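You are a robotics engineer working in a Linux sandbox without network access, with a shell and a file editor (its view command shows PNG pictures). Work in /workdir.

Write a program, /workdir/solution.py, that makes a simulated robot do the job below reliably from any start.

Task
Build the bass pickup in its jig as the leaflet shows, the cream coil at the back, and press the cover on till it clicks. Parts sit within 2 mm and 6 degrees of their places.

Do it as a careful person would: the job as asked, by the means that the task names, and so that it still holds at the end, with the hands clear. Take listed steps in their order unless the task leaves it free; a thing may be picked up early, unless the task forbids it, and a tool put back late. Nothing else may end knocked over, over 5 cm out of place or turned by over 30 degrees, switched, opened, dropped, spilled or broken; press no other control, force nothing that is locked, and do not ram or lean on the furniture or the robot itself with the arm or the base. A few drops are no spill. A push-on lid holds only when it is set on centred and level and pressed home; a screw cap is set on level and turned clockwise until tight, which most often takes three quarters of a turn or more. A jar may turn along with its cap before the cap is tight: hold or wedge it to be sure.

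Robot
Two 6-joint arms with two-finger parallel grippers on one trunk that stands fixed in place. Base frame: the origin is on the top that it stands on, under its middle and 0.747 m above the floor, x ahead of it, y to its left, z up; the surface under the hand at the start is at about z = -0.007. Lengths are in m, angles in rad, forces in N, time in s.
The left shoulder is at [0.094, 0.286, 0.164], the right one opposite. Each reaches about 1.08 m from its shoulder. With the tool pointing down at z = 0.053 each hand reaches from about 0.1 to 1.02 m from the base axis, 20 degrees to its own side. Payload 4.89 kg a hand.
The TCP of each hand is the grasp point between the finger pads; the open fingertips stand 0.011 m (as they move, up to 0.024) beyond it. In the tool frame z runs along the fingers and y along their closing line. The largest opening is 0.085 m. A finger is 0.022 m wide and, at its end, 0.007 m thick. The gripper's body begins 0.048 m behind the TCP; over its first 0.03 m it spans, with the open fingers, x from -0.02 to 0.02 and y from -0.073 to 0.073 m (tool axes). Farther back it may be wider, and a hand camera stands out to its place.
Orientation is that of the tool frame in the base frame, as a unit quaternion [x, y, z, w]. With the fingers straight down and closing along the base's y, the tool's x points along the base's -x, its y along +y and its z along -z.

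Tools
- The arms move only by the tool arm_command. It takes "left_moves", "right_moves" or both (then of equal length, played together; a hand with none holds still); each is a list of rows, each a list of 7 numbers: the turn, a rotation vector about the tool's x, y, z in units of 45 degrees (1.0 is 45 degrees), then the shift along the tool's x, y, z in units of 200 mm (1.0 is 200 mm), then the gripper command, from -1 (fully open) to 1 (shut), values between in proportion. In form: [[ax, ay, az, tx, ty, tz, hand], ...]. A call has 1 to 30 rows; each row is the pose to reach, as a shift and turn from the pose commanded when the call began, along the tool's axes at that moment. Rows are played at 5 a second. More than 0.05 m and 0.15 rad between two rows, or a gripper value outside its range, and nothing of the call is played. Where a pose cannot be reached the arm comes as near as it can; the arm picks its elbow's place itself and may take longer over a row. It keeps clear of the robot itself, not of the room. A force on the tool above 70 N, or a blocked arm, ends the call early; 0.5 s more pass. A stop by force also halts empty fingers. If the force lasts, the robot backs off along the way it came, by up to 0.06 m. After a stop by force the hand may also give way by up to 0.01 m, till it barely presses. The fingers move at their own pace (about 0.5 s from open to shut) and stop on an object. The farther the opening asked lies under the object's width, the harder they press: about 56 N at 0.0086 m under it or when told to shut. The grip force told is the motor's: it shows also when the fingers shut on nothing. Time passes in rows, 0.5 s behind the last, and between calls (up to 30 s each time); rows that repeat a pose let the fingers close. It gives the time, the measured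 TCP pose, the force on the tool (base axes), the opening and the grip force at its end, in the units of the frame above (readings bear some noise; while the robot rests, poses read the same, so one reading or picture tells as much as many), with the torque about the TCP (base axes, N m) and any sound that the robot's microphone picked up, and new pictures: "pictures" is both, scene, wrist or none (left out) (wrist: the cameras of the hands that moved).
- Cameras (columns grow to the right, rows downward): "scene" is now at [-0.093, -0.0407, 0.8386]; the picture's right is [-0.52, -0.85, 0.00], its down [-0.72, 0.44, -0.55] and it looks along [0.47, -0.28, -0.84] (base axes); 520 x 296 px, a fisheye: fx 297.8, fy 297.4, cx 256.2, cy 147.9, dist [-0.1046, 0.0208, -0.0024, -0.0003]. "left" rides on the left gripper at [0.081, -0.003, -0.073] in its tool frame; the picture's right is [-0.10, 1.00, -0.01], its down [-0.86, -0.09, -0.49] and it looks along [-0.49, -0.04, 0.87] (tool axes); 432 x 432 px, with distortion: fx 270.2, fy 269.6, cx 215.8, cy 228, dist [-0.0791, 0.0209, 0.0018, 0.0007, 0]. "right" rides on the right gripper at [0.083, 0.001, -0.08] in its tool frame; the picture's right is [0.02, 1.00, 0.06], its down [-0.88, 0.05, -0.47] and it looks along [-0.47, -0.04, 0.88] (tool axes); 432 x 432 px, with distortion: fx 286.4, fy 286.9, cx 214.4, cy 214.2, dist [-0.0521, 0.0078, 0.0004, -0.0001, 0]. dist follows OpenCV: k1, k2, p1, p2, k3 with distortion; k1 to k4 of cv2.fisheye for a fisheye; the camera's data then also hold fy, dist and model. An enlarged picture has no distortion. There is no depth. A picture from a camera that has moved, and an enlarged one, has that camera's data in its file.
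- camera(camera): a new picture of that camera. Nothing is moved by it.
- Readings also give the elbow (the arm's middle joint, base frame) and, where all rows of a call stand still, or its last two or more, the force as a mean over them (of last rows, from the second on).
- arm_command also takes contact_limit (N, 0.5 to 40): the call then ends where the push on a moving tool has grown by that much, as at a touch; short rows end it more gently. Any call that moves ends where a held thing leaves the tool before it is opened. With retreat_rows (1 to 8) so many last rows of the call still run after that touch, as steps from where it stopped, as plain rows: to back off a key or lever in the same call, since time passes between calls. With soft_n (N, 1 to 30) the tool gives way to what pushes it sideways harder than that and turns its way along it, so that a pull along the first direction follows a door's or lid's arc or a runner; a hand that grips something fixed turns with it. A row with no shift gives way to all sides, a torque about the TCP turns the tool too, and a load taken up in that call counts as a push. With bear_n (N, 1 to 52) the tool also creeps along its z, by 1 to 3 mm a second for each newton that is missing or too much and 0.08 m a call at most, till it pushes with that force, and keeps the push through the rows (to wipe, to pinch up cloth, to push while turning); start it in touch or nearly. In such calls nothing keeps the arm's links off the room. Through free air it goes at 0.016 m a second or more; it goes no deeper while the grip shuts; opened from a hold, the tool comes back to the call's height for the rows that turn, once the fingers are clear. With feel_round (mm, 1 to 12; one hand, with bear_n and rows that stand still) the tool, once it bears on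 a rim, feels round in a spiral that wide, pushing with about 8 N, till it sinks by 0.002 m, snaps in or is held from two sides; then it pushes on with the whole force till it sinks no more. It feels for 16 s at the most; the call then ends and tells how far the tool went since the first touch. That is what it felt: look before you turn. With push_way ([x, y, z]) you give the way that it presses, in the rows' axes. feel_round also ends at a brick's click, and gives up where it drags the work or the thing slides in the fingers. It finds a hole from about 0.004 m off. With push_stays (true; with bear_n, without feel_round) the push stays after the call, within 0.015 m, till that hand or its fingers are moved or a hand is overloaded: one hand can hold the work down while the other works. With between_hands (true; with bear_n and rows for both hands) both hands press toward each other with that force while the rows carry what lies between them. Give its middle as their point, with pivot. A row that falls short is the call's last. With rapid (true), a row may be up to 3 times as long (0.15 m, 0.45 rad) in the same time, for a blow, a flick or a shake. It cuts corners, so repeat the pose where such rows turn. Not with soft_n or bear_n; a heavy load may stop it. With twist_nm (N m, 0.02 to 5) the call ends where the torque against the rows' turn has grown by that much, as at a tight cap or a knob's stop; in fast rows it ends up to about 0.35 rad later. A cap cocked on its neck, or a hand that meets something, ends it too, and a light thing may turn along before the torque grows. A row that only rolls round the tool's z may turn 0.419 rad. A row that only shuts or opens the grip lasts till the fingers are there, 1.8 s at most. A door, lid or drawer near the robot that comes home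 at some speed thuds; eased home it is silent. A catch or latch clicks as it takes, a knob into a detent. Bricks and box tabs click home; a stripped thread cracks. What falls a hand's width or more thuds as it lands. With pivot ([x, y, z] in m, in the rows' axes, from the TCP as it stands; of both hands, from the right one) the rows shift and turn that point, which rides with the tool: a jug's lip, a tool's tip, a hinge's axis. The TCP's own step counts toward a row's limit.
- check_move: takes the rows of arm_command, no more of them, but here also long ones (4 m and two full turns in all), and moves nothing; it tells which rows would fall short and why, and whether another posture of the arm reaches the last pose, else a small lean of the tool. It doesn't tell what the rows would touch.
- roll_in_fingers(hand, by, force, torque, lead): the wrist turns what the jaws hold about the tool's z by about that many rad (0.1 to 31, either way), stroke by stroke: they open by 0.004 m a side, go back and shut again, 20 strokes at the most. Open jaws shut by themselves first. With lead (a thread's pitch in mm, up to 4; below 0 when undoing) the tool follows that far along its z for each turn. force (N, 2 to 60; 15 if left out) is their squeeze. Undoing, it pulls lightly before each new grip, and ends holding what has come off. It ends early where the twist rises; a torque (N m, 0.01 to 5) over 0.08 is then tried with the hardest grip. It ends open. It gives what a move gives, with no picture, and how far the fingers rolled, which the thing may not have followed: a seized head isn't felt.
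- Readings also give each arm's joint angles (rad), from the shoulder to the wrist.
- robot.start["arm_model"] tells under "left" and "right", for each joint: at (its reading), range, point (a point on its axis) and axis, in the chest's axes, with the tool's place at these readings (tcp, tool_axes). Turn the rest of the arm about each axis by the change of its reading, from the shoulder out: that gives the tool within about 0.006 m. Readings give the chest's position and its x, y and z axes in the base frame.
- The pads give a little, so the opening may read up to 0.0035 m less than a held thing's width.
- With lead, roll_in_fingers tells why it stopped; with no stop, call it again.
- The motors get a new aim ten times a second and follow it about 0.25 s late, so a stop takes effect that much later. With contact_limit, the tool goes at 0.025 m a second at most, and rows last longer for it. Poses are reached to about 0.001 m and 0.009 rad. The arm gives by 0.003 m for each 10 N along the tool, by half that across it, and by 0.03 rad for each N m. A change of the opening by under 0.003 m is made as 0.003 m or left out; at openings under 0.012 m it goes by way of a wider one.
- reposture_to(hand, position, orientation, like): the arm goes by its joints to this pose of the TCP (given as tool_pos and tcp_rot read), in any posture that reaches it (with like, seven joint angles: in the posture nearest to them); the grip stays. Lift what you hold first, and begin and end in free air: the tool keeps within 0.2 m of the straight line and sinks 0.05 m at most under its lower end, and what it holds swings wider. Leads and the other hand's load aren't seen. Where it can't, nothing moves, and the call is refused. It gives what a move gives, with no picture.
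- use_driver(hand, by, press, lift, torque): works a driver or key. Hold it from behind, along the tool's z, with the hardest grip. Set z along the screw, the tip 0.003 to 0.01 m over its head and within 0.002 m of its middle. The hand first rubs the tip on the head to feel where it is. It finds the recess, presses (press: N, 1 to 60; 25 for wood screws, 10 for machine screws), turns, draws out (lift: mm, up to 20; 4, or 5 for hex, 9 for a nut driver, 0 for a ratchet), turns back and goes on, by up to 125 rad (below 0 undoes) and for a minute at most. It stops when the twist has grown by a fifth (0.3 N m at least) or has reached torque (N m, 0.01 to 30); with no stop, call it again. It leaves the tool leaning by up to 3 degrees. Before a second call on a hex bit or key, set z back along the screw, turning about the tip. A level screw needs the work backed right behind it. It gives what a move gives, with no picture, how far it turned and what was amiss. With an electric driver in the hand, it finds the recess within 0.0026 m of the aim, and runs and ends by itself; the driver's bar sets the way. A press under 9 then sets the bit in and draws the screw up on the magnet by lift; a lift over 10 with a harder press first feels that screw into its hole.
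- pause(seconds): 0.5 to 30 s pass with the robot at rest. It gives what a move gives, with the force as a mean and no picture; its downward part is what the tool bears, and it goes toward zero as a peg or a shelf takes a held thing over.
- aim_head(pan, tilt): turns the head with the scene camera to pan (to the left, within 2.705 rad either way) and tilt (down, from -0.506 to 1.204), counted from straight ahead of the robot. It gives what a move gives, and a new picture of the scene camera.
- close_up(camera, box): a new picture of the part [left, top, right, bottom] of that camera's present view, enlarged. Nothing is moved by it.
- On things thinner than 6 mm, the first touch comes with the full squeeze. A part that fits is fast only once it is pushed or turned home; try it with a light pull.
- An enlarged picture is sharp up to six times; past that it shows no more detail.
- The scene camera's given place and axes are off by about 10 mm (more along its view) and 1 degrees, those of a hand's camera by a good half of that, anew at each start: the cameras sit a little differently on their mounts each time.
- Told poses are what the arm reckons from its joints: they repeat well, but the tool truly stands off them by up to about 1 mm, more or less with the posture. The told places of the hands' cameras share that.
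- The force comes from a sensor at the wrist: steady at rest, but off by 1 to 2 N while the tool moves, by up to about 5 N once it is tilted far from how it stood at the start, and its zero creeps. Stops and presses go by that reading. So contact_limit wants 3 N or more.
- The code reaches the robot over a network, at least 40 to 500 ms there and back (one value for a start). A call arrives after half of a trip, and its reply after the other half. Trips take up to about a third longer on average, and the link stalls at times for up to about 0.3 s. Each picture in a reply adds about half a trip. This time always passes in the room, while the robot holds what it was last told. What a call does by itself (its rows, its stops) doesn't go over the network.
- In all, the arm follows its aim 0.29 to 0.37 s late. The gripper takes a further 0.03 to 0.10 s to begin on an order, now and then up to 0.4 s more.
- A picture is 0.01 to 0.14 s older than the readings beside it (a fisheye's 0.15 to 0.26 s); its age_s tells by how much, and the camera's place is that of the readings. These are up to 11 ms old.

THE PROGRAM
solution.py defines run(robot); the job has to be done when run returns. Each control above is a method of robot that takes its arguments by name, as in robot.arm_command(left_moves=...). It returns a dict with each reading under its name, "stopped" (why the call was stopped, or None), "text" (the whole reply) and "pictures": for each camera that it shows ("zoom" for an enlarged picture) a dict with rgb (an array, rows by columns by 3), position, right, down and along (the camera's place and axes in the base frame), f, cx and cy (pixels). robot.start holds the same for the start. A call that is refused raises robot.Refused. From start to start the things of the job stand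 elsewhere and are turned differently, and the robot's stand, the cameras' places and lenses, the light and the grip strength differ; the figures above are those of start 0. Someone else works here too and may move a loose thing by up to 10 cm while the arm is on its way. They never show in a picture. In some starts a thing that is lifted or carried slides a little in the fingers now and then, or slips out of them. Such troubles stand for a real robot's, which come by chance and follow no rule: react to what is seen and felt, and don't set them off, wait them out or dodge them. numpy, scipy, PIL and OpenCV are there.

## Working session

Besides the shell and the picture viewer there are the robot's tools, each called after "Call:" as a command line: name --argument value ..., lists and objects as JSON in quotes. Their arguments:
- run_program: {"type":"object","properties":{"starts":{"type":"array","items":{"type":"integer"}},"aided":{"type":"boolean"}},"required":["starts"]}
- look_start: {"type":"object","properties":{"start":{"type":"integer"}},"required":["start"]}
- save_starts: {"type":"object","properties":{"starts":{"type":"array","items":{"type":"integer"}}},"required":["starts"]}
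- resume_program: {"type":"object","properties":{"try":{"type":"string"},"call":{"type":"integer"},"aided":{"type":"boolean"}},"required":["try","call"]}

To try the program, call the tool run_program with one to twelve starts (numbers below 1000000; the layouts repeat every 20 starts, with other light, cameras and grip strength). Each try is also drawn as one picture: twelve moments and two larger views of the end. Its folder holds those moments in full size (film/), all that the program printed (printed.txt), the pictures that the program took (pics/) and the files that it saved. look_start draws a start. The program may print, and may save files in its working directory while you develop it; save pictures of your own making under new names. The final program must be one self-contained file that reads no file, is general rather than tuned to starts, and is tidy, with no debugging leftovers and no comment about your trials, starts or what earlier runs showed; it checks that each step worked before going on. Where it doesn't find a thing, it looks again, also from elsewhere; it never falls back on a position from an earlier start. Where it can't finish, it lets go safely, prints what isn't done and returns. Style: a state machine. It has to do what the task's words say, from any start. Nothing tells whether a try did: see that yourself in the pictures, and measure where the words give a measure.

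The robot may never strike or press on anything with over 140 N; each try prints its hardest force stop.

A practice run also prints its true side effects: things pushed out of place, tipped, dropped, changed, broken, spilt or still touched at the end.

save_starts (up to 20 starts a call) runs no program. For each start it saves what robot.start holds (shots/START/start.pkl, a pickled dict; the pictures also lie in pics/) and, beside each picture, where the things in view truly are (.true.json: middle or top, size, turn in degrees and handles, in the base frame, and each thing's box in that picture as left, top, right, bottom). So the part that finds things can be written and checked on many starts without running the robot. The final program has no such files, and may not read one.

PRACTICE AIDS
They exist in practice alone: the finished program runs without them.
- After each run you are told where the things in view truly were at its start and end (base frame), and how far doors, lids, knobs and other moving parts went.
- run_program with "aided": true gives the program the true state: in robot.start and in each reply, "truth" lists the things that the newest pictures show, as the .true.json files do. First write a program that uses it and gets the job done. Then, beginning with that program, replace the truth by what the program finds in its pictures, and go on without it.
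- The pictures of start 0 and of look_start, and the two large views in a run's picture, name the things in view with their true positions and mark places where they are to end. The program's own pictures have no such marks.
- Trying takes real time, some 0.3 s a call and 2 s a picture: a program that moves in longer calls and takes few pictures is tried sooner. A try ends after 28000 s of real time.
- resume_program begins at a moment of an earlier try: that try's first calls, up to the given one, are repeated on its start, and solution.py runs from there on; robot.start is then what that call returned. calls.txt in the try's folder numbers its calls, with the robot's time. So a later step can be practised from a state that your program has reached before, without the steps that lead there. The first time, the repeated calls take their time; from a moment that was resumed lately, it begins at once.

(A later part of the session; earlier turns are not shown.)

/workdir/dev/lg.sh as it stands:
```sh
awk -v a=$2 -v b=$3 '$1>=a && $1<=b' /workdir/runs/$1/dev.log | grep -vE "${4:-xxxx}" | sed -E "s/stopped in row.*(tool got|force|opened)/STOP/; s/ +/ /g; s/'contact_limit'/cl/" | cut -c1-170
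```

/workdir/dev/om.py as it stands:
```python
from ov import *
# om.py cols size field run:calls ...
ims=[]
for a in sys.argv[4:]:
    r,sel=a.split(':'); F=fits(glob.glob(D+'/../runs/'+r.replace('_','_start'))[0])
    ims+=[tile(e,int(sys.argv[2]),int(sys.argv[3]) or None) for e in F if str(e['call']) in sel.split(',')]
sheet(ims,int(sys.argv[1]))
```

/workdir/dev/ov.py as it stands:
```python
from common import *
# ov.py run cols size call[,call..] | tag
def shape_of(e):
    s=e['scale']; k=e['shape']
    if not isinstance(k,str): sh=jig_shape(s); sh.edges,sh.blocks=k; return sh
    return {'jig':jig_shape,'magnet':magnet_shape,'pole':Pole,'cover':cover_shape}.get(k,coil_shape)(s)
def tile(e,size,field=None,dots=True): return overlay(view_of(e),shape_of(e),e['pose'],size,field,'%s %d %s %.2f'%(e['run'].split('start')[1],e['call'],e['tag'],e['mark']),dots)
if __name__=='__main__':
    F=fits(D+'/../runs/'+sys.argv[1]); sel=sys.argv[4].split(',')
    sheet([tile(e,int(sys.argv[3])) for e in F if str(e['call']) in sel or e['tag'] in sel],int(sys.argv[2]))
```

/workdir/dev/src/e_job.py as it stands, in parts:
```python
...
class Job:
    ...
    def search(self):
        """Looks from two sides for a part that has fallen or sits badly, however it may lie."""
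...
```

Call:
run_program --starts '[39,50,51,52,53,54,55,36,57,58]'

```text
start 39: the program ran to its end; ended at 617 s after 408 calls; force stops 0; side effects: none; picture: runs/033_start39/film.png
truly, at the start (base frame, m): bar magnet middle [0.179, 0.25, 0.022], turned 90.0 degrees; cream coil middle [0.141, 0.214, 0.018], turned 91.0 degrees; black coil middle [0.234, 0.178, 0.018], turned -123.0 degrees; pole piece middle [0.448, -0.048, 0.024], turned -58.0 degrees; pickup cover middle [0.362, 0.116, 0.024], turned -174.0 degrees; pickup leaflet middle [0.583, 0.105, 0.132], turned -91.0 degrees; pickup kit board middle [0.298, 0.063, 0.013], turned -88.0 degrees; pickup base plate middle [0.254, 0.061, 0.031], turned -88.0 degrees
truly, at the end (base frame, m): cream coil middle [0.267, 0.062, 0.04], turned 92.0 degrees; black coil middle [0.243, 0.061, 0.04], turned -88.0 degrees; pole piece middle [0.267, 0.053, 0.038], turned -75.0 degrees; pole piece middle [0.266, 0.09, 0.038], turned -149.0 degrees; pole piece middle [0.242, 0.088, 0.038], turned -9.0 degrees; pole piece middle [0.244, 0.032, 0.038], turned -31.0 degrees; pole piece middle [0.268, 0.034, 0.038], turned -166.0 degrees; pole piece middle [0.243, 0.07, 0.038], turned 12.0 degrees; pole piece middle [0.267, 0.071, 0.038], turned 39.0 degrees; pole piece middle [0.244, 0.051, 0.038], turned -100.0 degrees; pickup cover middle [0.255, 0.061, 0.038], turned -88.0 degrees; pickup base plate middle [0.255, 0.061, 0.031], turned -88.0 degrees; pickup kit board middle [0.298, 0.063, 0.013], turned -88.0 degrees; pickup leaflet middle [0.583, 0.105, 0.132], turned -91.0 degrees
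The pickup is built and its cover has clicked home.

start 50: the program ran to its end; ended at 521 s after 388 calls; force stops 0; side effects: none; picture: runs/033_start50/film.png
truly, at the start (base frame, m): bar magnet middle [0.167, 0.235, 0.014], turned -96.0 degrees; cream coil middle [0.152, 0.17, 0.011], turned -11.0 degrees; black coil middle [0.302, 0.167, 0.011], turned 170.0 degrees; pole piece middle [0.191, -0.034, 0.016], turned 171.0 degrees; pole piece middle [0.27, -0.094, 0.016], turned -8.0 degrees; pole piece middle [0.3, -0.081, 0.016], turned 120.0 degrees; pickup cover middle [0.364, 0.001, 0.016], turned -135.0 degrees; pickup leaflet middle [0.534, 0.012, 0.125], turned -96.0 degrees; pickup kit board middle [0.258, 0.041, 0.006], turned -96.0 degrees; pickup base plate middle [0.215, 0.046, 0.023], turned -96.0 degrees
truly, at the end (base frame, m): cream coil middle [0.226, 0.045, 0.032], turned 84.0 degrees; black coil middle [0.203, 0.047, 0.032], turned -96.0 degrees; pole piece middle [0.206, 0.074, 0.03], turned 29.0 degrees; pole piece middle [0.228, 0.053, 0.03], turned -82.0 degrees; pole piece middle [0.201, 0.02, 0.03], turned 149.0 degrees; pole piece middle [0.226, 0.036, 0.03], turned 51.0 degrees; pole piece middle [0.202, 0.038, 0.03], turned -41.0 degrees; pole piece middle [0.204, 0.056, 0.03], turned 39.0 degrees; pole piece middle [0.224, 0.017, 0.03], turned -18.0 degrees; pole piece middle [0.23, 0.072, 0.03], turned 97.0 degrees; pickup cover middle [0.215, 0.045, 0.03], turned 84.0 degrees; pickup base plate middle [0.215, 0.045, 0.023], turned -96.0 degrees; pickup kit board middle [0.258, 0.041, 0.006], turned -96.0 degrees; pickup leaflet middle [0.534, 0.012, 0.125], turned -96.0 degrees
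The pickup is built and its cover has clicked home.

start 51: the program ran to its end; ended at 504 s after 374 calls; force stops 0; side effects: none; picture: runs/033_start51/film.png
truly, at the start (base frame, m): bar magnet middle [0.241, 0.242, 0.02], turned 98.0 degrees; cream coil middle [0.274, 0.146, 0.016], turned 17.0 degrees; black coil middle [0.362, 0.245, 0.016], turned -86.0 degrees; pole piece middle [0.423, 0.163, 0.021], turned 113.0 degrees; pole piece middle [0.514, -0.007, 0.021], turned 62.0 degrees; pickup cover middle [0.432, 0.094, 0.021], turned 95.0 degrees; pickup leaflet middle [0.638, 0.076, 0.129], turned -86.0 degrees; blue band t-shirt middle [0.72, 0.474, 0.039], its own corners (two of the hem, then the upper outer ends) [[0.702, 0.585, -0.001], [0.744, 0.459, -0.002], [0.59, 0.557, -0.002], [0.777, 0.55, -0.002]], the middle of its top edge [0.699, 0.346, 0.0], 13% lying open; pickup kit board middle [0.361, 0.055, 0.011], turned -86.0 degrees; pickup base plate middle [0.317, 0.052, 0.029], turned -86.0 degrees
truly, at the end (base frame, m): cream coil middle [0.328, 0.053, 0.038], turned 94.0 degrees; black coil middle [0.305, 0.051, 0.038], turned -86.0 degrees; pole piece middle [0.326, 0.082, 0.036], turned -142.0 degrees; pole piece middle [0.302, 0.08, 0.036], turned 119.0 degrees; pole piece middle [0.331, 0.025, 0.036], turned -73.0 degrees; pole piece middle [0.304, 0.061, 0.036], turned 177.0 degrees; pole piece middle [0.307, 0.023, 0.036], turned 118.0 degrees; pole piece middle [0.305, 0.042, 0.036], turned 128.0 degrees; pole piece middle [0.329, 0.044, 0.036], turned 135.0 degrees; pole piece middle [0.328, 0.063, 0.036], turned -62.0 degrees; pickup cover middle [0.317, 0.052, 0.036], turned 95.0 degrees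; pickup base plate middle [0.317, 0.052, 0.029], turned -86.0 degrees; pickup kit board middle [0.361, 0.055, 0.011], turned -86.0 degrees; pickup leaflet middle [0.638, 0.076, 0.129], turned -86.0 degrees
The pickup is built and its cover has clicked home.

start 52: the program ran to its end; ended at 939 s after 580 calls; force stops 0; side effects: none; picture: runs/033_start52/film.png
truly, at the start (base frame, m): bar magnet middle [0.244, 0.113, 0.019], turned -83.0 degrees; cream coil middle [0.307, 0.12, 0.016], turned -83.0 degrees; black coil middle [0.317, 0.055, 0.016], turned -170.0 degrees; pole piece middle [0.487, -0.199, 0.021], turned 7.0 degrees; pole piece middle [0.438, -0.123, 0.021], turned 148.0 degrees; pole piece middle [0.295, -0.315, 0.021], turned -148.0 degrees; pickup cover middle [0.414, -0.055, 0.021], turned 107.0 degrees; pickup leaflet middle [0.656, 0.001, 0.13], turned -85.0 degrees; pickup base plate middle [0.333, -0.061, 0.028], turned -83.0 degrees; pickup kit board middle [0.376, -0.055, 0.011], turned -83.0 degrees
truly, at the end (base frame, m): cream coil middle [0.345, -0.06, 0.037], turned -83.0 degrees; black coil middle [0.322, -0.062, 0.037], turned -83.0 degrees; pole piece middle [0.346, -0.069, 0.035], turned 130.0 degrees; pole piece middle [0.348, -0.087, 0.035], turned -29.0 degrees; pole piece middle [0.322, -0.054, 0.035], turned 108.0 degrees; pole piece middle [0.342, -0.032, 0.035], turned -141.0 degrees; pole piece middle [0.324, -0.072, 0.035], turned 41.0 degrees; pole piece middle [0.319, -0.035, 0.035], turned -65.0 degrees; pole piece middle [0.344, -0.051, 0.035], turned -169.0 degrees; pole piece middle [0.326, -0.089, 0.035], turned -72.0 degrees; pickup cover middle [0.334, -0.061, 0.035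], turned 97.0 degrees; pickup base plate middle [0.334, -0.061, 0.028], turned -83.0 degrees; pickup kit board middle [0.376, -0.055, 0.011], turned -83.0 degrees; pickup leaflet middle [0.656, 0.001, 0.13], turned -85.0 degrees
The pickup is built and its cover has clicked home.

start 53: the program ran to its end; ended at 464 s after 351 calls; force stops 0; side effects: none; picture: runs/033_start53/film.png
truly, at the start (base frame, m): bar magnet middle [0.219, 0.228, 0.017], turned -96.0 degrees; cream coil middle [0.282, 0.222, 0.014], turned -96.0 degrees; black coil middle [0.307, 0.147, 0.014], turned -2.0 degrees; pole piece middle [0.475, 0.085, 0.019], turned 135.0 degrees; pole piece middle [0.323, -0.092, 0.019], turned 36.0 degrees; pole piece middle [0.388, -0.133, 0.019], turned -161.0 degrees; pickup cover middle [0.367, -0.029, 0.019], turned 144.0 degrees; blue band t-shirt middle [0.738, 0.383, 0.037], its own corners (two of the hem, then the upper outer ends) [[0.74, 0.496, -0.003], [0.759, 0.364, -0.004], [0.625, 0.488, -0.003], [0.808, 0.449, -0.004]], the middle of its top edge [0.695, 0.261, -0.002], 13% lying open; pickup leaflet middle [0.602, 0.027, 0.128], turned -99.0 degrees
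truly, at the end (base frame, m): cream coil middle [0.281, 0.037, 0.035], turned -96.0 degrees; black coil middle [0.257, 0.04, 0.035], turned 84.0 degrees; pole piece middle [0.254, 0.012, 0.033], turned -152.0 degrees; pole piece middle [0.26, 0.067, 0.033], turned 94.0 degrees; pole piece middle [0.258, 0.049, 0.033], turned -175.0 degrees; pole piece middle [0.282, 0.046, 0.033], turned -109.0 degrees; pole piece middle [0.28, 0.028, 0.033], turned -42.0 degrees; pole piece middle [0.284, 0.065, 0.033], turned 141.0 degrees; pole piece middle [0.256, 0.03, 0.033], turned -176.0 degrees; pole piece middle [0.278, 0.01, 0.033], turned 31.0 degrees; pickup cover middle [0.269, 0.039, 0.033], turned -96.0 degrees; pickup base plate middle [0.269, 0.039, 0.026], turned -96.0 degrees; pickup kit board middle [0.312, 0.034, 0.009], turned -96.0 degrees; pickup leaflet middle [0.602, 0.027, 0.128], turned -99.0 degrees
The pickup is built and its cover has clicked home.

start 54: the program ran to its end; ended at 531 s after 359 calls; force stops 0; side effects: none; picture: runs/033_start54/film.png
truly, at the start (base frame, m): bar magnet middle [0.241, 0.182, 0.016], turned -89.0 degrees; cream coil middle [0.304, 0.183, 0.013], turned -89.0 degrees; black coil middle [0.399, 0.098, 0.013], turned -107.0 degrees; pole piece middle [0.258, -0.286, 0.018], turned -121.0 degrees; pole piece middle [0.36, -0.129, 0.018], turned 64.0 degrees; pole piece middle [0.241, 0.071, 0.018], turned -41.0 degrees; pole piece middle [0.372, -0.342, 0.007], turned 31.0 degrees; pole piece middle [0.245, -0.141, 0.018], turned 153.0 degrees; pole piece middle [0.323, -0.343, 0.007], turned 131.0 degrees; pole piece middle [0.389, -0.153, 0.018], turned 149.0 degrees; pickup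 cover middle [0.417, -0.005, 0.018], turned -166.0 degrees; pickup base plate middle [0.313, 0.0, 0.025], turned -89.0 degrees; pickup kit board middle [0.356, 0.001, 0.008], turned -89.0 degrees; pickup leaflet middle [0.634, 0.007, 0.127], turned -89.0 degrees
truly, at the end (base frame, m): bar magnet middle [0.313, 0.0, 0.024], turned -89.0 degrees; cream coil middle [0.325, 0.001, 0.034], turned -89.0 degrees; black coil middle [0.302, 0.0, 0.034], turned -89.0 degrees; pole piece middle [0.325, -0.008, 0.032], turned -33.0 degrees; pole piece middle [0.326, -0.026, 0.032], turned 125.0 degrees; pole piece middle [0.325, 0.011, 0.032], turned -10.0 degrees; pole piece middle [0.302, -0.009, 0.032], turned 137.0 degrees; pole piece middle [0.301, 0.028, 0.032], turned -101.0 degrees; pole piece middle [0.324, 0.029, 0.032], turned -146.0 degrees; pole piece middle [0.302, -0.027, 0.032], turned -122.0 degrees; pole piece middle [0.302, 0.01, 0.032], turned -137.0 degrees; pickup cover middle [0.313, 0.001, 0.032], turned -89.0 degrees; pickup base plate middle [0.313, 0.001, 0.025], turned -89.0 degrees; pickup kit board middle [0.356, 0.001, 0.008], turned -89.0 degrees; pickup leaflet middle [0.634, 0.007, 0.127], turned -89.0 degrees
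The pickup is built and its cover has clicked home.

start 55: the program ran to its end; ended at 667 s after 408 calls; force stops 0; side effects: none; picture: runs/033_start55/film.png
truly, at the start (base frame, m): bar magnet middle [0.203, 0.225, 0.018], turned -91.0 degrees; cream coil middle [0.268, 0.224, 0.014], turned -91.0 degrees; black coil middle [0.332, 0.223, 0.014], turned -91.0 degrees; pole piece middle [0.433, 0.149, 0.02], turned -106.0 degrees; pickup cover middle [0.419, 0.032, 0.02], turned -25.0 degrees; pickup leaflet middle [0.592, 0.029, 0.128], turned -91.0 degrees; pickup kit board middle [0.314, 0.034, 0.009], turned -91.0 degrees; blue band t-shirt middle [0.711, 0.417, 0.037], its own corners (two of the hem, then the upper outer ends) [[0.704, 0.529, -0.003], [0.733, 0.4, -0.004], [0.589, 0.512, -0.003], [0.774, 0.488, -0.004]], the middle of its top edge [0.677, 0.292, -0.002], 13% lying open; pickup base plate middle [0.269, 0.035, 0.027], turned -91.0 degrees
truly, at the end (base frame, m): cream coil middle [0.282, 0.034, 0.036], turned -91.0 degrees; black coil middle [0.258, 0.035, 0.036], turned -91.0 degrees; pole piece middle [0.283, 0.062, 0.034], turned -59.0 degrees; pole piece middle [0.282, 0.025, 0.034], turned 32.0 degrees; pole piece middle [0.257, 0.007, 0.034], turned -147.0 degrees; pole piece middle [0.258, 0.025, 0.034], turned 123.0 degrees; pole piece middle [0.259, 0.063, 0.034], turned -34.0 degrees; pole piece middle [0.283, 0.044, 0.034], turned 78.0 degrees; pole piece middle [0.282, 0.006, 0.034], turned 93.0 degrees; pole piece middle [0.258, 0.044, 0.034], turned 35.0 degrees; pickup cover middle [0.27, 0.034, 0.034], turned -91.0 degrees; pickup base plate middle [0.27, 0.034, 0.027], turned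 -91.0 degrees; pickup kit board middle [0.314, 0.034, 0.009], turned -91.0 degrees; pickup leaflet middle [0.592, 0.029, 0.128], turned -91.0 degrees
The pickup is built and its cover has clicked home.

start 36: the program ran to its end; ended at 452 s after 359 calls; force stops 0; side effects: none; picture: runs/033_start36/film.png
truly, at the start (base frame, m): bar magnet middle [0.227, 0.262, 0.013], turned -86.0 degrees; cream coil middle [0.251, 0.178, 0.009], turned 179.0 degrees; black coil middle [0.354, 0.27, 0.009], turned -86.0 degrees; pole piece middle [0.352, 0.21, 0.015], turned 177.0 degrees; pole piece middle [0.39, -0.078, 0.015], turned 163.0 degrees; pole piece middle [0.448, -0.003, 0.015], turned -103.0 degrees; pole piece middle [0.399, -0.04, 0.015], turned 36.0 degrees; pickup cover middle [0.476, 0.053, 0.015], turned -69.0 degrees; blue band t-shirt middle [0.715, 0.499, 0.032], its own corners (two of the hem, then the upper outer ends) [[0.698, 0.61, -0.008], [0.738, 0.484, -0.008], [0.585, 0.584, -0.008], [0.772, 0.575, -0.008]], the middle of its top edge [0.692, 0.371, -0.006], 13% lying open; pickup leaflet middle [0.628, 0.102, 0.123], turned -86.0 degrees; pickup kit board middle [0.351, 0.084, 0.004], turned -86.0 degrees
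truly, at the end (base frame, m): cream coil middle [0.319, 0.083, 0.031], turned -86.0 degrees; black coil middle [0.296, 0.081, 0.031], turned -86.0 degrees; pole piece middle [0.318, 0.111, 0.029], turned -144.0 degrees; pole piece middle [0.295, 0.09, 0.029], turned -74.0 degrees; pole piece middle [0.319, 0.092, 0.029], turned -137.0 degrees; pole piece middle [0.294, 0.109, 0.029], turned -34.0 degrees; pole piece middle [0.297, 0.053, 0.029], turned 173.0 degrees; pole piece middle [0.297, 0.072, 0.029], turned 42.0 degrees; pole piece middle [0.322, 0.055, 0.029], turned 130.0 degrees; pole piece middle [0.32, 0.074, 0.029], turned 103.0 degrees; pickup cover middle [0.308, 0.082, 0.029], turned -86.0 degrees; pickup base plate middle [0.308, 0.082, 0.022], turned -86.0 degrees; pickup kit board middle [0.351, 0.084, 0.004], turned -86.0 degrees; pickup leaflet middle [0.628, 0.102, 0.123], turned -86.0 degrees
The pickup is built and its cover has clicked home.

start 57: the program ran to its end; ended at 556 s after 485 calls; force stops 0; side effects: none; picture: runs/033_start57/film.png
truly, at the start (base frame, m): bar magnet middle [0.164, 0.178, 0.019], turned 89.0 degrees; cream coil middle [0.118, 0.179, 0.015], turned 81.0 degrees; black coil middle [0.277, 0.169, 0.015], turned -97.0 degrees; pickup cover middle [0.357, -0.001, 0.021], turned 122.0 degrees; pickup leaflet middle [0.534, -0.003, 0.13], turned -99.0 degrees; blue band t-shirt middle [0.673, 0.331, 0.039], its own corners (two of the hem, then the upper outer ends) [[0.677, 0.444, -0.001], [0.694, 0.312, -0.002], [0.561, 0.438, -0.002], [0.744, 0.396, -0.002]], the middle of its top edge [0.628, 0.21, 0.0], 13% lying open
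truly, at the end (base frame, m): cream coil middle [0.211, -0.009, 0.037], turned 83.0 degrees; black coil middle [0.188, -0.006, 0.037], turned -97.0 degrees; pole piece middle [0.21, -0.018, 0.035], turned -100.0 degrees; pole piece middle [0.208, -0.036, 0.035], turned -88.0 degrees; pole piece middle [0.189, 0.003, 0.035], turned -117.0 degrees; pole piece middle [0.187, -0.016, 0.035], turned -134.0 degrees; pole piece middle [0.191, 0.021, 0.035], turned -43.0 degrees; pole piece middle [0.185, -0.034, 0.035], turned 140.0 degrees; pole piece middle [0.214, 0.019, 0.035], turned -37.0 degrees; pole piece middle [0.212, 0.001, 0.035], turned -109.0 degrees; pickup cover middle [0.199, -0.007, 0.035], turned 84.0 degrees; pickup base plate middle [0.199, -0.007, 0.028], turned -97.0 degrees; pickup kit board middle [0.242, -0.012, 0.01], turned -97.0 degrees; pickup leaflet middle [0.534, -0.003, 0.13], turned -99.0 degrees
The pickup is built and its cover has clicked home.

start 58: the program ran to its end; ended at 775 s after 442 calls; force stops 0; side effects: none; picture: runs/033_start58/film.png
truly, at the start (base frame, m): bar magnet middle [0.198, 0.121, 0.012], turned 91.0 degrees; cream coil middle [0.246, 0.06, 0.008], turned -74.0 degrees; black coil middle [0.319, 0.125, 0.008], turned -88.0 degrees; pole piece middle [0.359, -0.217, 0.014], turned -8.0 degrees; pole piece middle [0.442, -0.213, 0.014], turned 125.0 degrees; pole piece middle [0.454, -0.022, 0.014], turned -159.0 degrees; pickup cover middle [0.383, -0.091, 0.013], turned 159.0 degrees; blue band t-shirt middle [0.687, 0.352, 0.032], its own corners (two of the hem, then the upper outer ends) [[0.674, 0.463, -0.008], [0.711, 0.336, -0.008], [0.561, 0.44, -0.008], [0.747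, 0.426, -0.008]], the middle of its top edge [0.661, 0.225, -0.006], 13% lying open; pickup leaflet middle [0.586, -0.035, 0.123], turned -89.0 degrees; pickup kit board middle [0.311, -0.052, 0.004], turned -88.0 degrees; pickup base plate middle [0.27, -0.053, 0.021], turned -88.0 degrees
truly, at the end (base frame, m): cream coil middle [0.281, -0.052, 0.029], turned -88.0 degrees; black coil middle [0.259, -0.053, 0.029], turned -88.0 degrees; pole piece middle [0.259, -0.044, 0.027], turned 81.0 degrees; pole piece middle [0.28, -0.026, 0.027], turned 82.0 degrees; pole piece middle [0.259, -0.026, 0.027], turned -34.0 degrees; pole piece middle [0.259, -0.061, 0.027], turned 81.0 degrees; pole piece middle [0.281, -0.043, 0.027], turned 19.0 degrees; pole piece middle [0.281, -0.061, 0.027], turned -166.0 degrees; pole piece middle [0.26, -0.079, 0.027], turned 145.0 degrees; pole piece middle [0.282, -0.078, 0.027], turned -78.0 degrees; pickup cover middle [0.27, -0.053, 0.027], turned -88.0 degrees; pickup base plate middle [0.27, -0.053, 0.021], turned -88.0 degrees; pickup kit board middle [0.311, -0.052, 0.004], turned -88.0 degrees; pickup leaflet middle [0.586, -0.035, 0.123], turned -89.0 degrees
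The pickup is built and its cover has clicked home.
```

```bash
cd /workdir/dev; cp -r src /tmp/src_033; python an.py 033; grep -h " cast " ../runs/033*/dev.log | tr '\n' ' '
```

```text
36 
39 [co] 359:gra>pass_o 360:pas>survey 372:sur>choose
50 [ma] 62:ins>insert
51 [ma] 61:ins>insert [bl] 101:gra>pass_o 102:pas>survey 114:sur>choose 212:F7
52 [ma] 63:ins>carry 71:ins>carry 77:F8 79:ins>carry 87:ins>carry 95:ins>carry 103:ins>insert 106:ins>insert 109:ins>carry 117:ins>carry 125:ins>carry 133:ins>insert 136:ins>carry 143:ins>carry 151:ins>carry 159:ins>carry 165:F5 167:ins>set_do 172:set>releas 175:rel>verify 184:pre>survey 196:sur>choose 218:ins>carry 225:ins>carry [po4b] 502:gra>stand_ 516:sta>releas 519:rel>locate
53 
54 [bl] 116:ins>insert 119:ins>insert
55 189:F5 [po2b] 254:car>droppe 256:dro>search 262:sea>grasp
57 [ma] 63:ins>carry 71:ins>carry 79:ins>carry 87:ins>carry 95:ins>carry 294:SHORT(5,9) [po3b] 379:loc>pass_o 379:pas>choose 391:F6 391:GRASP 394:gra>locate 400:loc>pass_o 400:pas>choose
58 [co] 392:loc>pass_o 392:pas>survey 403:sur>choose
44   cast [ 0.04 -0.01 -0.03] 43   cast [-0.04 -0.02  0.07] 205   cast [ 0.19 -0.05 -0.14] 43   cast [ 0.04  0.01 -0.05] 159   cast [ 0.03  0.02 -0.04] 42   cast [-0.03  0.03 -0.  ] 44   cast [-0.01 -0.    0.01] 323   cast [ 0.05 -0.   -0.05] 44   cast [ 0.    0.02 -0.02] 43   cast [-0.    0.06 -0.06] 44   cast [-0.03 -0.01  0.04] 317   cast [ 0. -0.  0.] 44   cast [-0.02 -0.04  0.06] 322   cast [-0.08 -0.03  0.11] 44   cast [ 0.01 -0.01  0.01] 182   cast [ 0.02 -0.02 -0.01] 
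```

```bash
cd /workdir/dev; sh lg.sh 033_start52 44 112 'check|seen|STATE' | grep -vE "cmd.*\{\} *$" | head -70; echo; sh lg.sh 033_start52 197 240 'check|seen|STATE| cmd '; echo;  sh lg.sh 033_start57 44 110 'check|seen|STATE| cmd '
```

```text
44 CAL right [333.17 -60.45 23.1 ] -1.45 scale 101.56 [-3.93 -5.84 5.57 -3.02 -4.66 7.13] miss 0.26
44 cast [-0.01 -0. 0.01]
44 head [ 2.63 -6.76 4.2 -9.78 -0.73 -6.42]
45 plan right cost 0.14 gap 5 yaw 96.84 lean -0.0 refused 0
47 cmd r 6 [239.1 159.1 117.2] err [-0.46 0.06 -0.18 0.15 -2.82 -0.92] F [0.0, -0.7, 0.0] open 56.5 0.0 t 117.7
48 first [ 0.07 -0.28 -0.74] True 0.8
49 plan right cost 0.14 gap 5 yaw 96.77 lean -0.0 refused 0
50 cmd r 6 [245. 112.7 68.9] err [ 1.01 -0.23 -0.12 0.25 -2.43 -2.17] F [-0.2, -0.2, 0.5] open 35.2 0.0 t 121.4
51 tri 0.03 0.76 0.76
51 second [244.57 112.97 19.38] moved [-0.08 -0.72 0.76] foot 6.69 uv [-179.84 -66.51] 0.82
52 cmd r 3 [244.9 112.7 69. ] err [ 0.51 -0.02 -0.16 0.25 -2.43 -2.17] F [0.1, -0.2, 0.6] open 21.3 0.0 t 124.1
53 cmd r 7 [244.9 112.4 41.6] err [ 0.59 -0.25 0.44 1.09 -1.98 -3.52] F [-0.1, -0.1, 0.4] open 21.3 0.0 {cl: 5} t 126.6
54 cmd r 3 [244.9 112.4 41.7] err [ 0.38 -0.16 0.19 1.09 -1.98 -3.52] F [0.1, 0.3, 0.5] open 11.5 78.3 t 128.4
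55 cmd r 3 [244.8 112.5 81.2] err [ 0.27 -0.07 -0.19 1.09 -1.98 -3.52] F [0.4, -0.4, -1.1] open 11.5 79.4 t 130.0
56 cmd r 8 [333.2 -61.3 81.2] err [ 0.24 0.06 -0. 1.09 -1.98 -3.52] F [0.0, 0.1, -0.5] open 11.5 78.8 t 132.6
57 hold still [-0.04 0.05 -0. 0.02 1. 0.39] 0.73 free [-1.14 0.07 1.54 -0.13 22.75 2.23] 0.87
57 SLID
58 jig [ 0.23 0.1 -0. -0. -0.01 0.89] 0.75
59 cmd r 3 [332.9 -60.9 61.2] err [0.29 0.5 0.46 2.86 3.62 4.85] F [-0.4, 0.0, 0.0] open 11.5 78.1 t 135.8
60 cmd r 2 [332.9 -60. 58. ] err [-0.54 0.33 -0.32 1.25 1.77 4.38] F [-0.1, -0.1, 0.0] open 11.5 79.3 {cl: 5} t 137.2
61 cmd r 1 [332.9 -59.9 56.2] err [-0.67 0.35 -0.02 1.25 1.77 4.38] F [-0.5, -0.4, 0.2] open 11.5 79.2 {cl: 6} t 138.5
62 cmd r 5 [333. -59.7 56.2] err [-1.08 0.22 -9.11 1.25 1.77 4.38] F [-0.2, -0.1, 1.2] open 11.5 78.9 {cl: 4} STOP t 140.0
62 inserted [-0.86 -0.23 8.64] REFUSED
62 CORRECTED -1.43
63 cmd r 2 [333. -60.7 60.1] err [ 0.43 0.24 0.1 0.86 1.78 -0.36] F [-0.3, -0.1, -0.6] open 11.5 78.5 t 141.4
64 cmd r 1 [333.4 -61.5 69.4] err [-0.15 0.16 0.41 -2.69 0.47 -0.73] F [0.0, 0.0, -1.1] open 11.5 78.9 t 142.6
65 hold still [-0.58 -0.47 -0.01 -0.03 -0.75 0.57] 0.65 free [-1.1 -0.56 0.94 0.13 -5.44 -0.04] 0.73
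66 jig [ 0.05 -0.04 -0. 0. -0. 1.13] 0.75
67 cmd r 1 [332.8 -61.6 62.5] err [ 0.35 0.13 0.3 -2.4 0.44 0.83] F [0.4, -0.4, 0.0] open 11.5 78.6 t 145.5
68 cmd r 2 [332.8 -61.3 58.4] err [ 0.06 0.09 0.41 -2.4 0.44 0.83] F [-0.1, 0.3, 0.2] open 11.5 78.5 {cl: 5} t 146.9
69 cmd r 1 [332.8 -61.4 57.6] err [ 0.14 0.11 -0.3 -2.4 0.44 0.83] F [-0.1, 0.2, 0.9] open 11.5 78.4 {cl: 6} t 148.2
70 cmd r 5 [332.9 -61.5 57.6] err [ 0.03 0.02 -9.4 -2.4 0.44 0.83] F [-0.1, 0.2, 1.1] open 11.5 78.8 {cl: 4} STOP t 149.6
70 inserted [ 0.26 -0.01 8.89] REFUSED
70 CORRECTED -1.68
71 cmd r 2 [332.8 -61.7 61. ] err [ 0.41 0.12 0.59 -2.1 0.46 -0.09] F [0.0, 0.1, -0.8] open 11.5 78.8 t 151.0
72 cmd r 1 [333.7 -62.8 71.8] err [ 0.35 -0.59 -0.66 -3.96 -1.75 1.05] F [-0.1, 0.8, -1.0] open 11.5 78.8 t 152.2
73 hold still [-0.65 0.49 -0.01 0.02 -1.14 -1.15] 0.58 free [ -1.81 0.44 3.68 -0.05 -56.6 -1.94] 0.83
73 SLID
74 jig [ 0.04 0.03 -0. -0. -0.01 0.95] 0.76
75 cmd r 2 [333.2 -59. 59.9] err [-0.56 -0.04 0.53 0.97 1.43 -0.05] F [-0.1, -0.6, -0.2] open 11.5 78.3 t 155.3
76 cmd r 2 [333.4 -59.2 58. ] err [-0.24 -0.23 -1.56 2.54 -2.86 -0.02] F [-0.4, -0.6, 3.6] open 11.5 78.4 {cl: 5} t 156.7
77 cmd r 1 [333.7 -59.2 57.8] err [-0.76 -0.57 -2.87 1.57 -9.99 -1.53] F [-2.0, -0.3, 7.6] open 11.5 78.4 {cl: 6} t 157.9
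78 cmd r 6 [333.7 -59. 57.9] err [ -0.59 -0.53 -12.08 0.01 -5.69 -1.56] F [-0.2, -0.1, 1.9] open 11.5 78.5 {cl: 4} STOP t 159.3
78 inserted [-0.6 0.53 11.55] REFUSED
78 CORRECTED -4.33
79 cmd r 2 [333.8 -59.6 61.6] err [ 0.51 -0.02 0.32 -0.25 9.62 2.15] F [0.1, -0.7, -0.2] open 11.5 78.7 t 160.7
80 cmd r 1 [333.6 -63.1 70.4] err [ 0.53 0.32 0.55 -1.07 11.23 2.74] F [0.1, 0.0, -0.9] open 11.5 78.3 t 162.0
81 hold still [-0.69 -0.38 -0.01 0.04 -1.34 4.03] 0.44 free [-2.7 -0.34 1.67 -0.28 39.1 3.48] 0.8
81 SLID
82 jig [-0.02 0.01 -0. -0. -0.01 1. ] 0.74
83 cmd r 2 [332.8 -61.2 62.2] err [ 0.48 0.53 0.07 3.51 3.83 -0.67] F [0.3, 0.2, 0.4] open 11.5 78.4 t 164.9
84 cmd r 2 [332.7 -61.4 58.8] err [ 0.76 0.57 -0.53 4.49 4.94 -0.6 ] F [-0.1, -0.2, -0.3] open 11.5 78.5 {cl: 5} t 166.3
85 cmd r 1 [333. -60.1 56.5] err [ 0.05 0.08 0.27 3.16 3.44 -0.6 ] F [-0.5, 0.1, 0.8] open 11.5 79.1 {cl: 6} t 167.5
86 cmd r 5 [333.2 -59.9 56.5] err [-0.22 -0.1 -8.83 3.16 3.44 -0.6 ] F [0.0, 0.0, 0.8] open 11.5 78.4 {cl: 4} STOP t 169.0
86 inserted [-0.68 0.09 8.33] REFUSED
86 CORRECTED -1.12
87 cmd r 2 [333. -60. 60.6] err [-0.04 0.08 -0.1 -3.83 4.49 4.15] F [-0.3, -0.2, -0.4] open 11.5 78.7 t 170.4
88 cmd r 1 [332.9 -61.3 69.9] err [-0.23 0.51 0.26 -5.12 6.16 -0.64] F [-0.1, -0.8, -0.9] open 11.5 78.9 t 171.6
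89 hold still [-0.45 0.04 -0. -0.01 -1.62 0.72] 0.54 free [-2.13 -0.03 1.74 -0.02 11.3 -0.61] 0.81
89 SLID
90 jig [ 0.16 -0.02 -0. -0. -0.01 1.04] 0.75
91 cmd r 2 [333. -59.8 61.5] err [ 0. 0.18 -0.07 -3.08 7.66 0.02] F [-0.1, -0.2, 0.2] open 11.5 79.1 t 174.6
92 cmd r 2 [333.2 -59.8 58.3] err [ 0.2 0.05 -0.88 -5.9 7.5 0.04] F [-0.3, -0.1, 0.0] open 11.5 78.8 {cl: 5} t 176.0
93 cmd r 1 [333.3 -59.9 56.2] err [ 0.31 0.03 -0.28 -2.92 4.84 0.02] F [-0.4, 0.2, 1.6] open 11.5 79.0 {cl: 6} t 177.2
94 cmd r 5 [333.6 -59.6 56.2] err [-0.17 -0.37 -9.37 -3.08 7.66 0.02] F [-0.1, -0.3, 1.4] open 11.5 78.7 {cl: 4} STOP t 178.7
94 inserted [0.03 0.38 8.88] REFUSED
94 CORRECTED -1.67
95 cmd r 2 [333.7 -59.4 60.5] err [-0.17 -0.39 -0.3 -3.42 7.63 -1.88] F [-0.2, -0.2, -0.7] open 11.5 78.0 t 180.1
96 cmd r 1 [333.3 -60.8 70. ] err [-0.22 0.1 -0.24 -3.1 7.66 -1.48] F [0.1, 0.3, -0.7] open 11.5 78.4 t 181.4
97 hold still [-0.17 -0.12 0. -0.02 -1.11 -1.02] 0.78 free [-0.55 -0.17 0.61 0.01 -0.19 -1.26] 0.81

200 plan right cost 1.25 gap 5 yaw 37.15 lean -0.0 refused 0
203 first [-0.14 0.12 -0.88] True 0.81
204 plan right cost 2.14 gap 5 yaw 36.87 lean -0.0 refused 0
206 tri -0.87 0.75 0.71
206 second [418.83 71.29 12.7 ] moved [-0.48 -0.28 0.92] foot 0.02 uv [-118.87 99.04] 0.72
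212 hold still [-0.48 0.51 -0.01 0.04 0.66 -7.02] 0.56 free [-1.65 0.46 1.62 -0.07 24.92 -7.67] 0.65
212 SLID
213 jig [-0.46 -0.13 0. -0. 0. 1.77] 0.62
217 inserted [-0.17 0.59 10.33] REFUSED
217 CORRECTED -3.12
220 hold still [-0.67 -0.63 -0.01 -0.09 -1.16 3.88] 0.61 free [ -1.48 -0.79 3.43 0.06 -67.63 3.59] 0.78
220 SLID
221 jig [-0.1 0.02 0. -0. -0.02 1.04] 0.6
224 inserted [-0.6 0.14 11.98] REFUSED
224 CORRECTED -4.77
227 hold still [-0.06 -0.29 -0. 0.1 -0.31 2.08] 0.41 free [-2.92 -0.15 1.04 -0.44 40.03 4.52] 0.75
227 SLID
228 jig [-0.1 0.03 0. -0. -0.02 0.56] 0.61
232 inserted [ 0.61 -0.19 -0.2 ] 
238 jig [-0.51 0.14 -0. -0.01 -0.03 0.79] 0.62
239 VERIFY magnet [ 0.23 0.13 -0.35 -0.16 -3.69 3.82] 0.8 True
240 plan right cost 0.15 gap 5 yaw 96.76 lean -0.0 refused 0

44 CAL right [198.73 -6.36 22.74] -1.69 scale 102.3 [-3.87 -3.46 8.54 3.97 -2.56 4.94] miss 0.24
44 cast [-0.02 -0.04 0.06]
44 head [ 4.34 6.03 -37.04 -3.32 -5.62 14.94]
45 plan right cost 0.08 gap 5 yaw 89.22 lean -0.0 refused 0
48 first [ 0.39 -1.6 1.08] True 0.78
49 plan right cost 0.84 gap 5 yaw 89.12 lean -0.0 refused 0
51 tri 0.83 0.72 0.63
51 second [163.82 178.16 18.99] moved [-0.27 0.68 -1.06] foot 6.76 uv [-175.3 -54.5] 0.71
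57 hold still [ 0.05 -0.02 0.01 -0.01 -0.67 0.16] 0.61 free [-1.16 -0.15 1.97 0.12 16.62 1.4 ] 0.81
57 SLID
58 jig [ 0.04 0.03 0. -0.01 -0.01 0.8 ] 0.69
62 inserted [0.17 0.52 8.82] REFUSED
62 CORRECTED -1.56
65 hold still [-0.49 -0.05 -0. 0.01 -0.31 -0.84] 0.62 free [-1.35 -0.04 1.54 0.09 -2.07 0.41] 0.81
65 SLID
66 jig [ 0.05 -0.01 0. -0. -0.03 1.09] 0.69
70 inserted [-0.22 -0.1 9.11] REFUSED
70 CORRECTED -1.84
73 hold still [-0.54 0.14 0. -0.03 -2.08 -0.13] 0.72 free [-1.39 0.11 1.22 0.02 2.62 0.24] 0.9
73 SLID
74 jig [ 0.16 -0.07 0. -0. -0.01 0.72] 0.72
78 inserted [-0.59 -0.01 8.65] REFUSED
78 CORRECTED -1.38
81 hold still [-0.32 -0.4 -0. 0.01 -0.31 0.65] 0.66 free [-1.04 -0.47 1.3 0.23 -0.33 0.13] 0.83
81 SLID
82 jig [-0.09 0.05 0. -0. -0.02 0.94] 0.7
86 inserted [-1.31 0.1 8.74] REFUSED
86 CORRECTED -1.47
89 hold still [-0.56 0.24 -0. -0.01 -0.58 -1.89] 0.68 free [-1.18 0.26 1.16 -0.12 -4.29 -0.93] 0.84
89 SLID
90 jig [-0.03 -0.23 0. -0. -0.02 0.91] 0.71
94 inserted [-0.8 0.16 8.51] REFUSED
94 CORRECTED -1.25
97 hold still [-0.39 0.12 0. -0.03 -1.91 -0.28] 0.77 free [-1.11 0.11 1.04 -0.15 2.21 0.22] 0.89
98 jig [-0.04 -0.04 0. -0. -0.01 0.49] 0.69
102 inserted [ 0.2 -0.2 1.42] 
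108 jig [ 0.15 0.17 0. -0.01 0.02 0.28] 0.71
109 VERIFY magnet [ 0.16 0.17 -0.09 0.1 49.34 -7.11] 0.85 True
```

```bash
cd /workdir/dev; python om.py 3 520 0 033_52:52,58,59,66 033_57:58,59
```

```text
(no output)
```

View /workdir/pics/m.png

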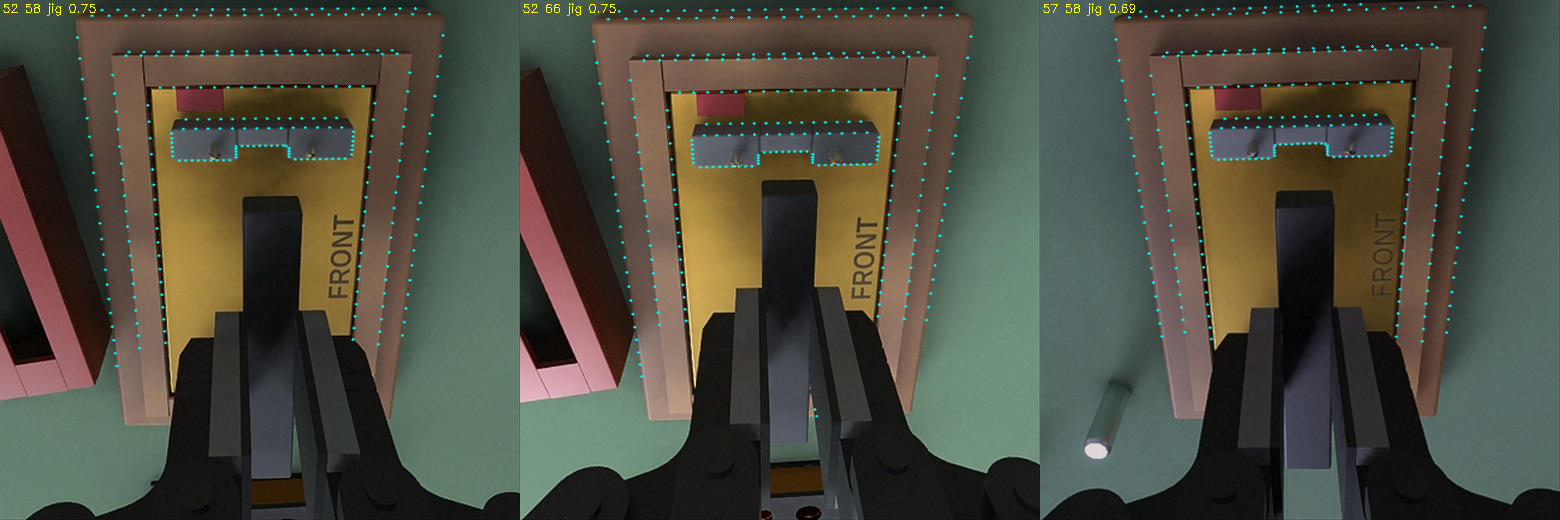

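```bash
cd /workdir/dev; grep -n "def measure_hold" -A26 src/e_job.py | cut -c1-190; cat > w16.py <<'EOF'
import glob,re,numpy as np,sys
np.set_printoptions(precision=2,suppress=True,linewidth=190)
for pats in (('02[2-4]_*','027_*'),('029_*','03[0-9]_*')):
  S={}
  for d in [d for p in pats for d in sorted(glob.glob('../runs/'+p+'/dev.log'))]:
    fresh=False
    for l in open(d):
        if 'STATE' in l:
            w=l.split(); 
            if w[2]=='grasp': fresh=True; k=w[3]
            elif w[2]!='carry': fresh=False
        m=re.search(r'hold still \[(.*?)\] (\S+) free \[(.*?)\] (\S+)',l)
        if m and fresh:
            fresh=False; S.setdefault(k,[]).append(np.r_[np.array(m.group(3).split(),float)[[2,4]],float(m.group(2)),float(m.group(4))])
  for k,a in S.items():
    a=np.array(a); print(pats[0],k,len(a),'dz',np.percentile(a[:,0],[5,25,50,75,95]),'gain',np.percentile(a[:,3]-a[:,2],[5,25,50,75,95]))
EOF
python w16.py
```

```text
366:    def measure_hold(self):
367-        """Measures how the target sits in the fingers; tells whether it showed."""
368-        arm, kind = self.arm, self.target.kind
369-        held = arm.pose @ self.hold
370-        view = arm.look(place(held), kind.field)
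371-        still = refine([view], kind.shape, held, (0.3, 0.3, 0.05, 0.002, 0.003, 0.005))
372-        still_mark = agreement([view], kind.shape, still)
373-        pinch = arm.pose @ shift(z=fingertip(self.width) - kind.depth / 2)
374-        slid = [pinch @ shift(x, 0, z) @ turn(y=angle) @ inv(pinch) @ held
375-                for x, z, angle in product(range(-10, 11), range(-4, 9), np.arange(-0.3, 0.31, 0.03))]
376-        pose, mark = best_fit([view], kind.shape, [held] + slid, (1.5, 0.3, 1.5, 0.004, 0.04, 0.005), prior=held)
377-        note('  hold still', pose_step(inv(held) @ still) * MR, still_mark, 'free', pose_step(inv(held) @ pose) * MR, mark)  # DEV
378-        slide = pose_step(inv(still) @ pose)
379-        slight = norm(slide[:3]) < 1.8 and abs(slide[4]) < 0.03
380-        if slight and mark > still_mark:
381-            still = still @ shift(y=slide[1]) @ turn(z=slide[5])
382-        if mark < still_mark + (0.15 if slight else 0.07):
383-            pose = still @ shift((inv(still) @ held)[0, 3] / 2)    # one view tells lengthwise no better than the grasp
384-        else:  # DEV
385-            note('  SLID')  # DEV
386-        keep('hold', view, kind.name, self.bench.scale, pose, mark)  # DEV
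387-        self.hold = inv(arm.pose) @ pose
388-        return mark > 0.45
389-
390-    def correct_hold(self, higher):
391-        """A touch has shown the held part to be so much higher than it looked: it is nearer along the line of sight."""
392-        arm = self.arm
02[2-4]_* magnet 44 dz [-0.58 -0.14  0.21  0.58  1.37] gain [0.   0.01 0.02 0.06 0.09]
02[2-4]_* cream 40 dz [0.07 0.42 0.57 0.71 0.98] gain [-0.    0.01  0.02  0.04  0.09]
02[2-4]_* black 40 dz [-0.97 -0.42 -0.05  0.22  0.57] gain [0.   0.   0.01 0.02 0.05]
02[2-4]_* pole 318 dz [-0.56 -0.15  0.14  0.43  1.01] gain [0.   0.01 0.02 0.04 0.1 ]
02[2-4]_* cover 39 dz [-0.6  -0.08  0.13  0.32  0.75] gain [0.   0.01 0.02 0.06 0.16]
029_* magnet 28 dz [-0.08  0.61  0.87  1.4   1.85] gain [0.   0.02 0.05 0.09 0.19]
029_* cream 27 dz [-0.27  0.17  0.35  0.49  0.81] gain [0.   0.01 0.01 0.02 0.05]
029_* black 27 dz [-0.18  0.21  0.35  0.66  0.87] gain [0.   0.   0.02 0.04 0.07]
029_* pole 216 dz [-1.1  -0.5  -0.15  0.17  0.57] gain [0.   0.01 0.02 0.04 0.08]
029_* cover 27 dz [-0.39 -0.08  0.22  0.32  0.78] gain [0.   0.01 0.02 0.04 0.13]
```

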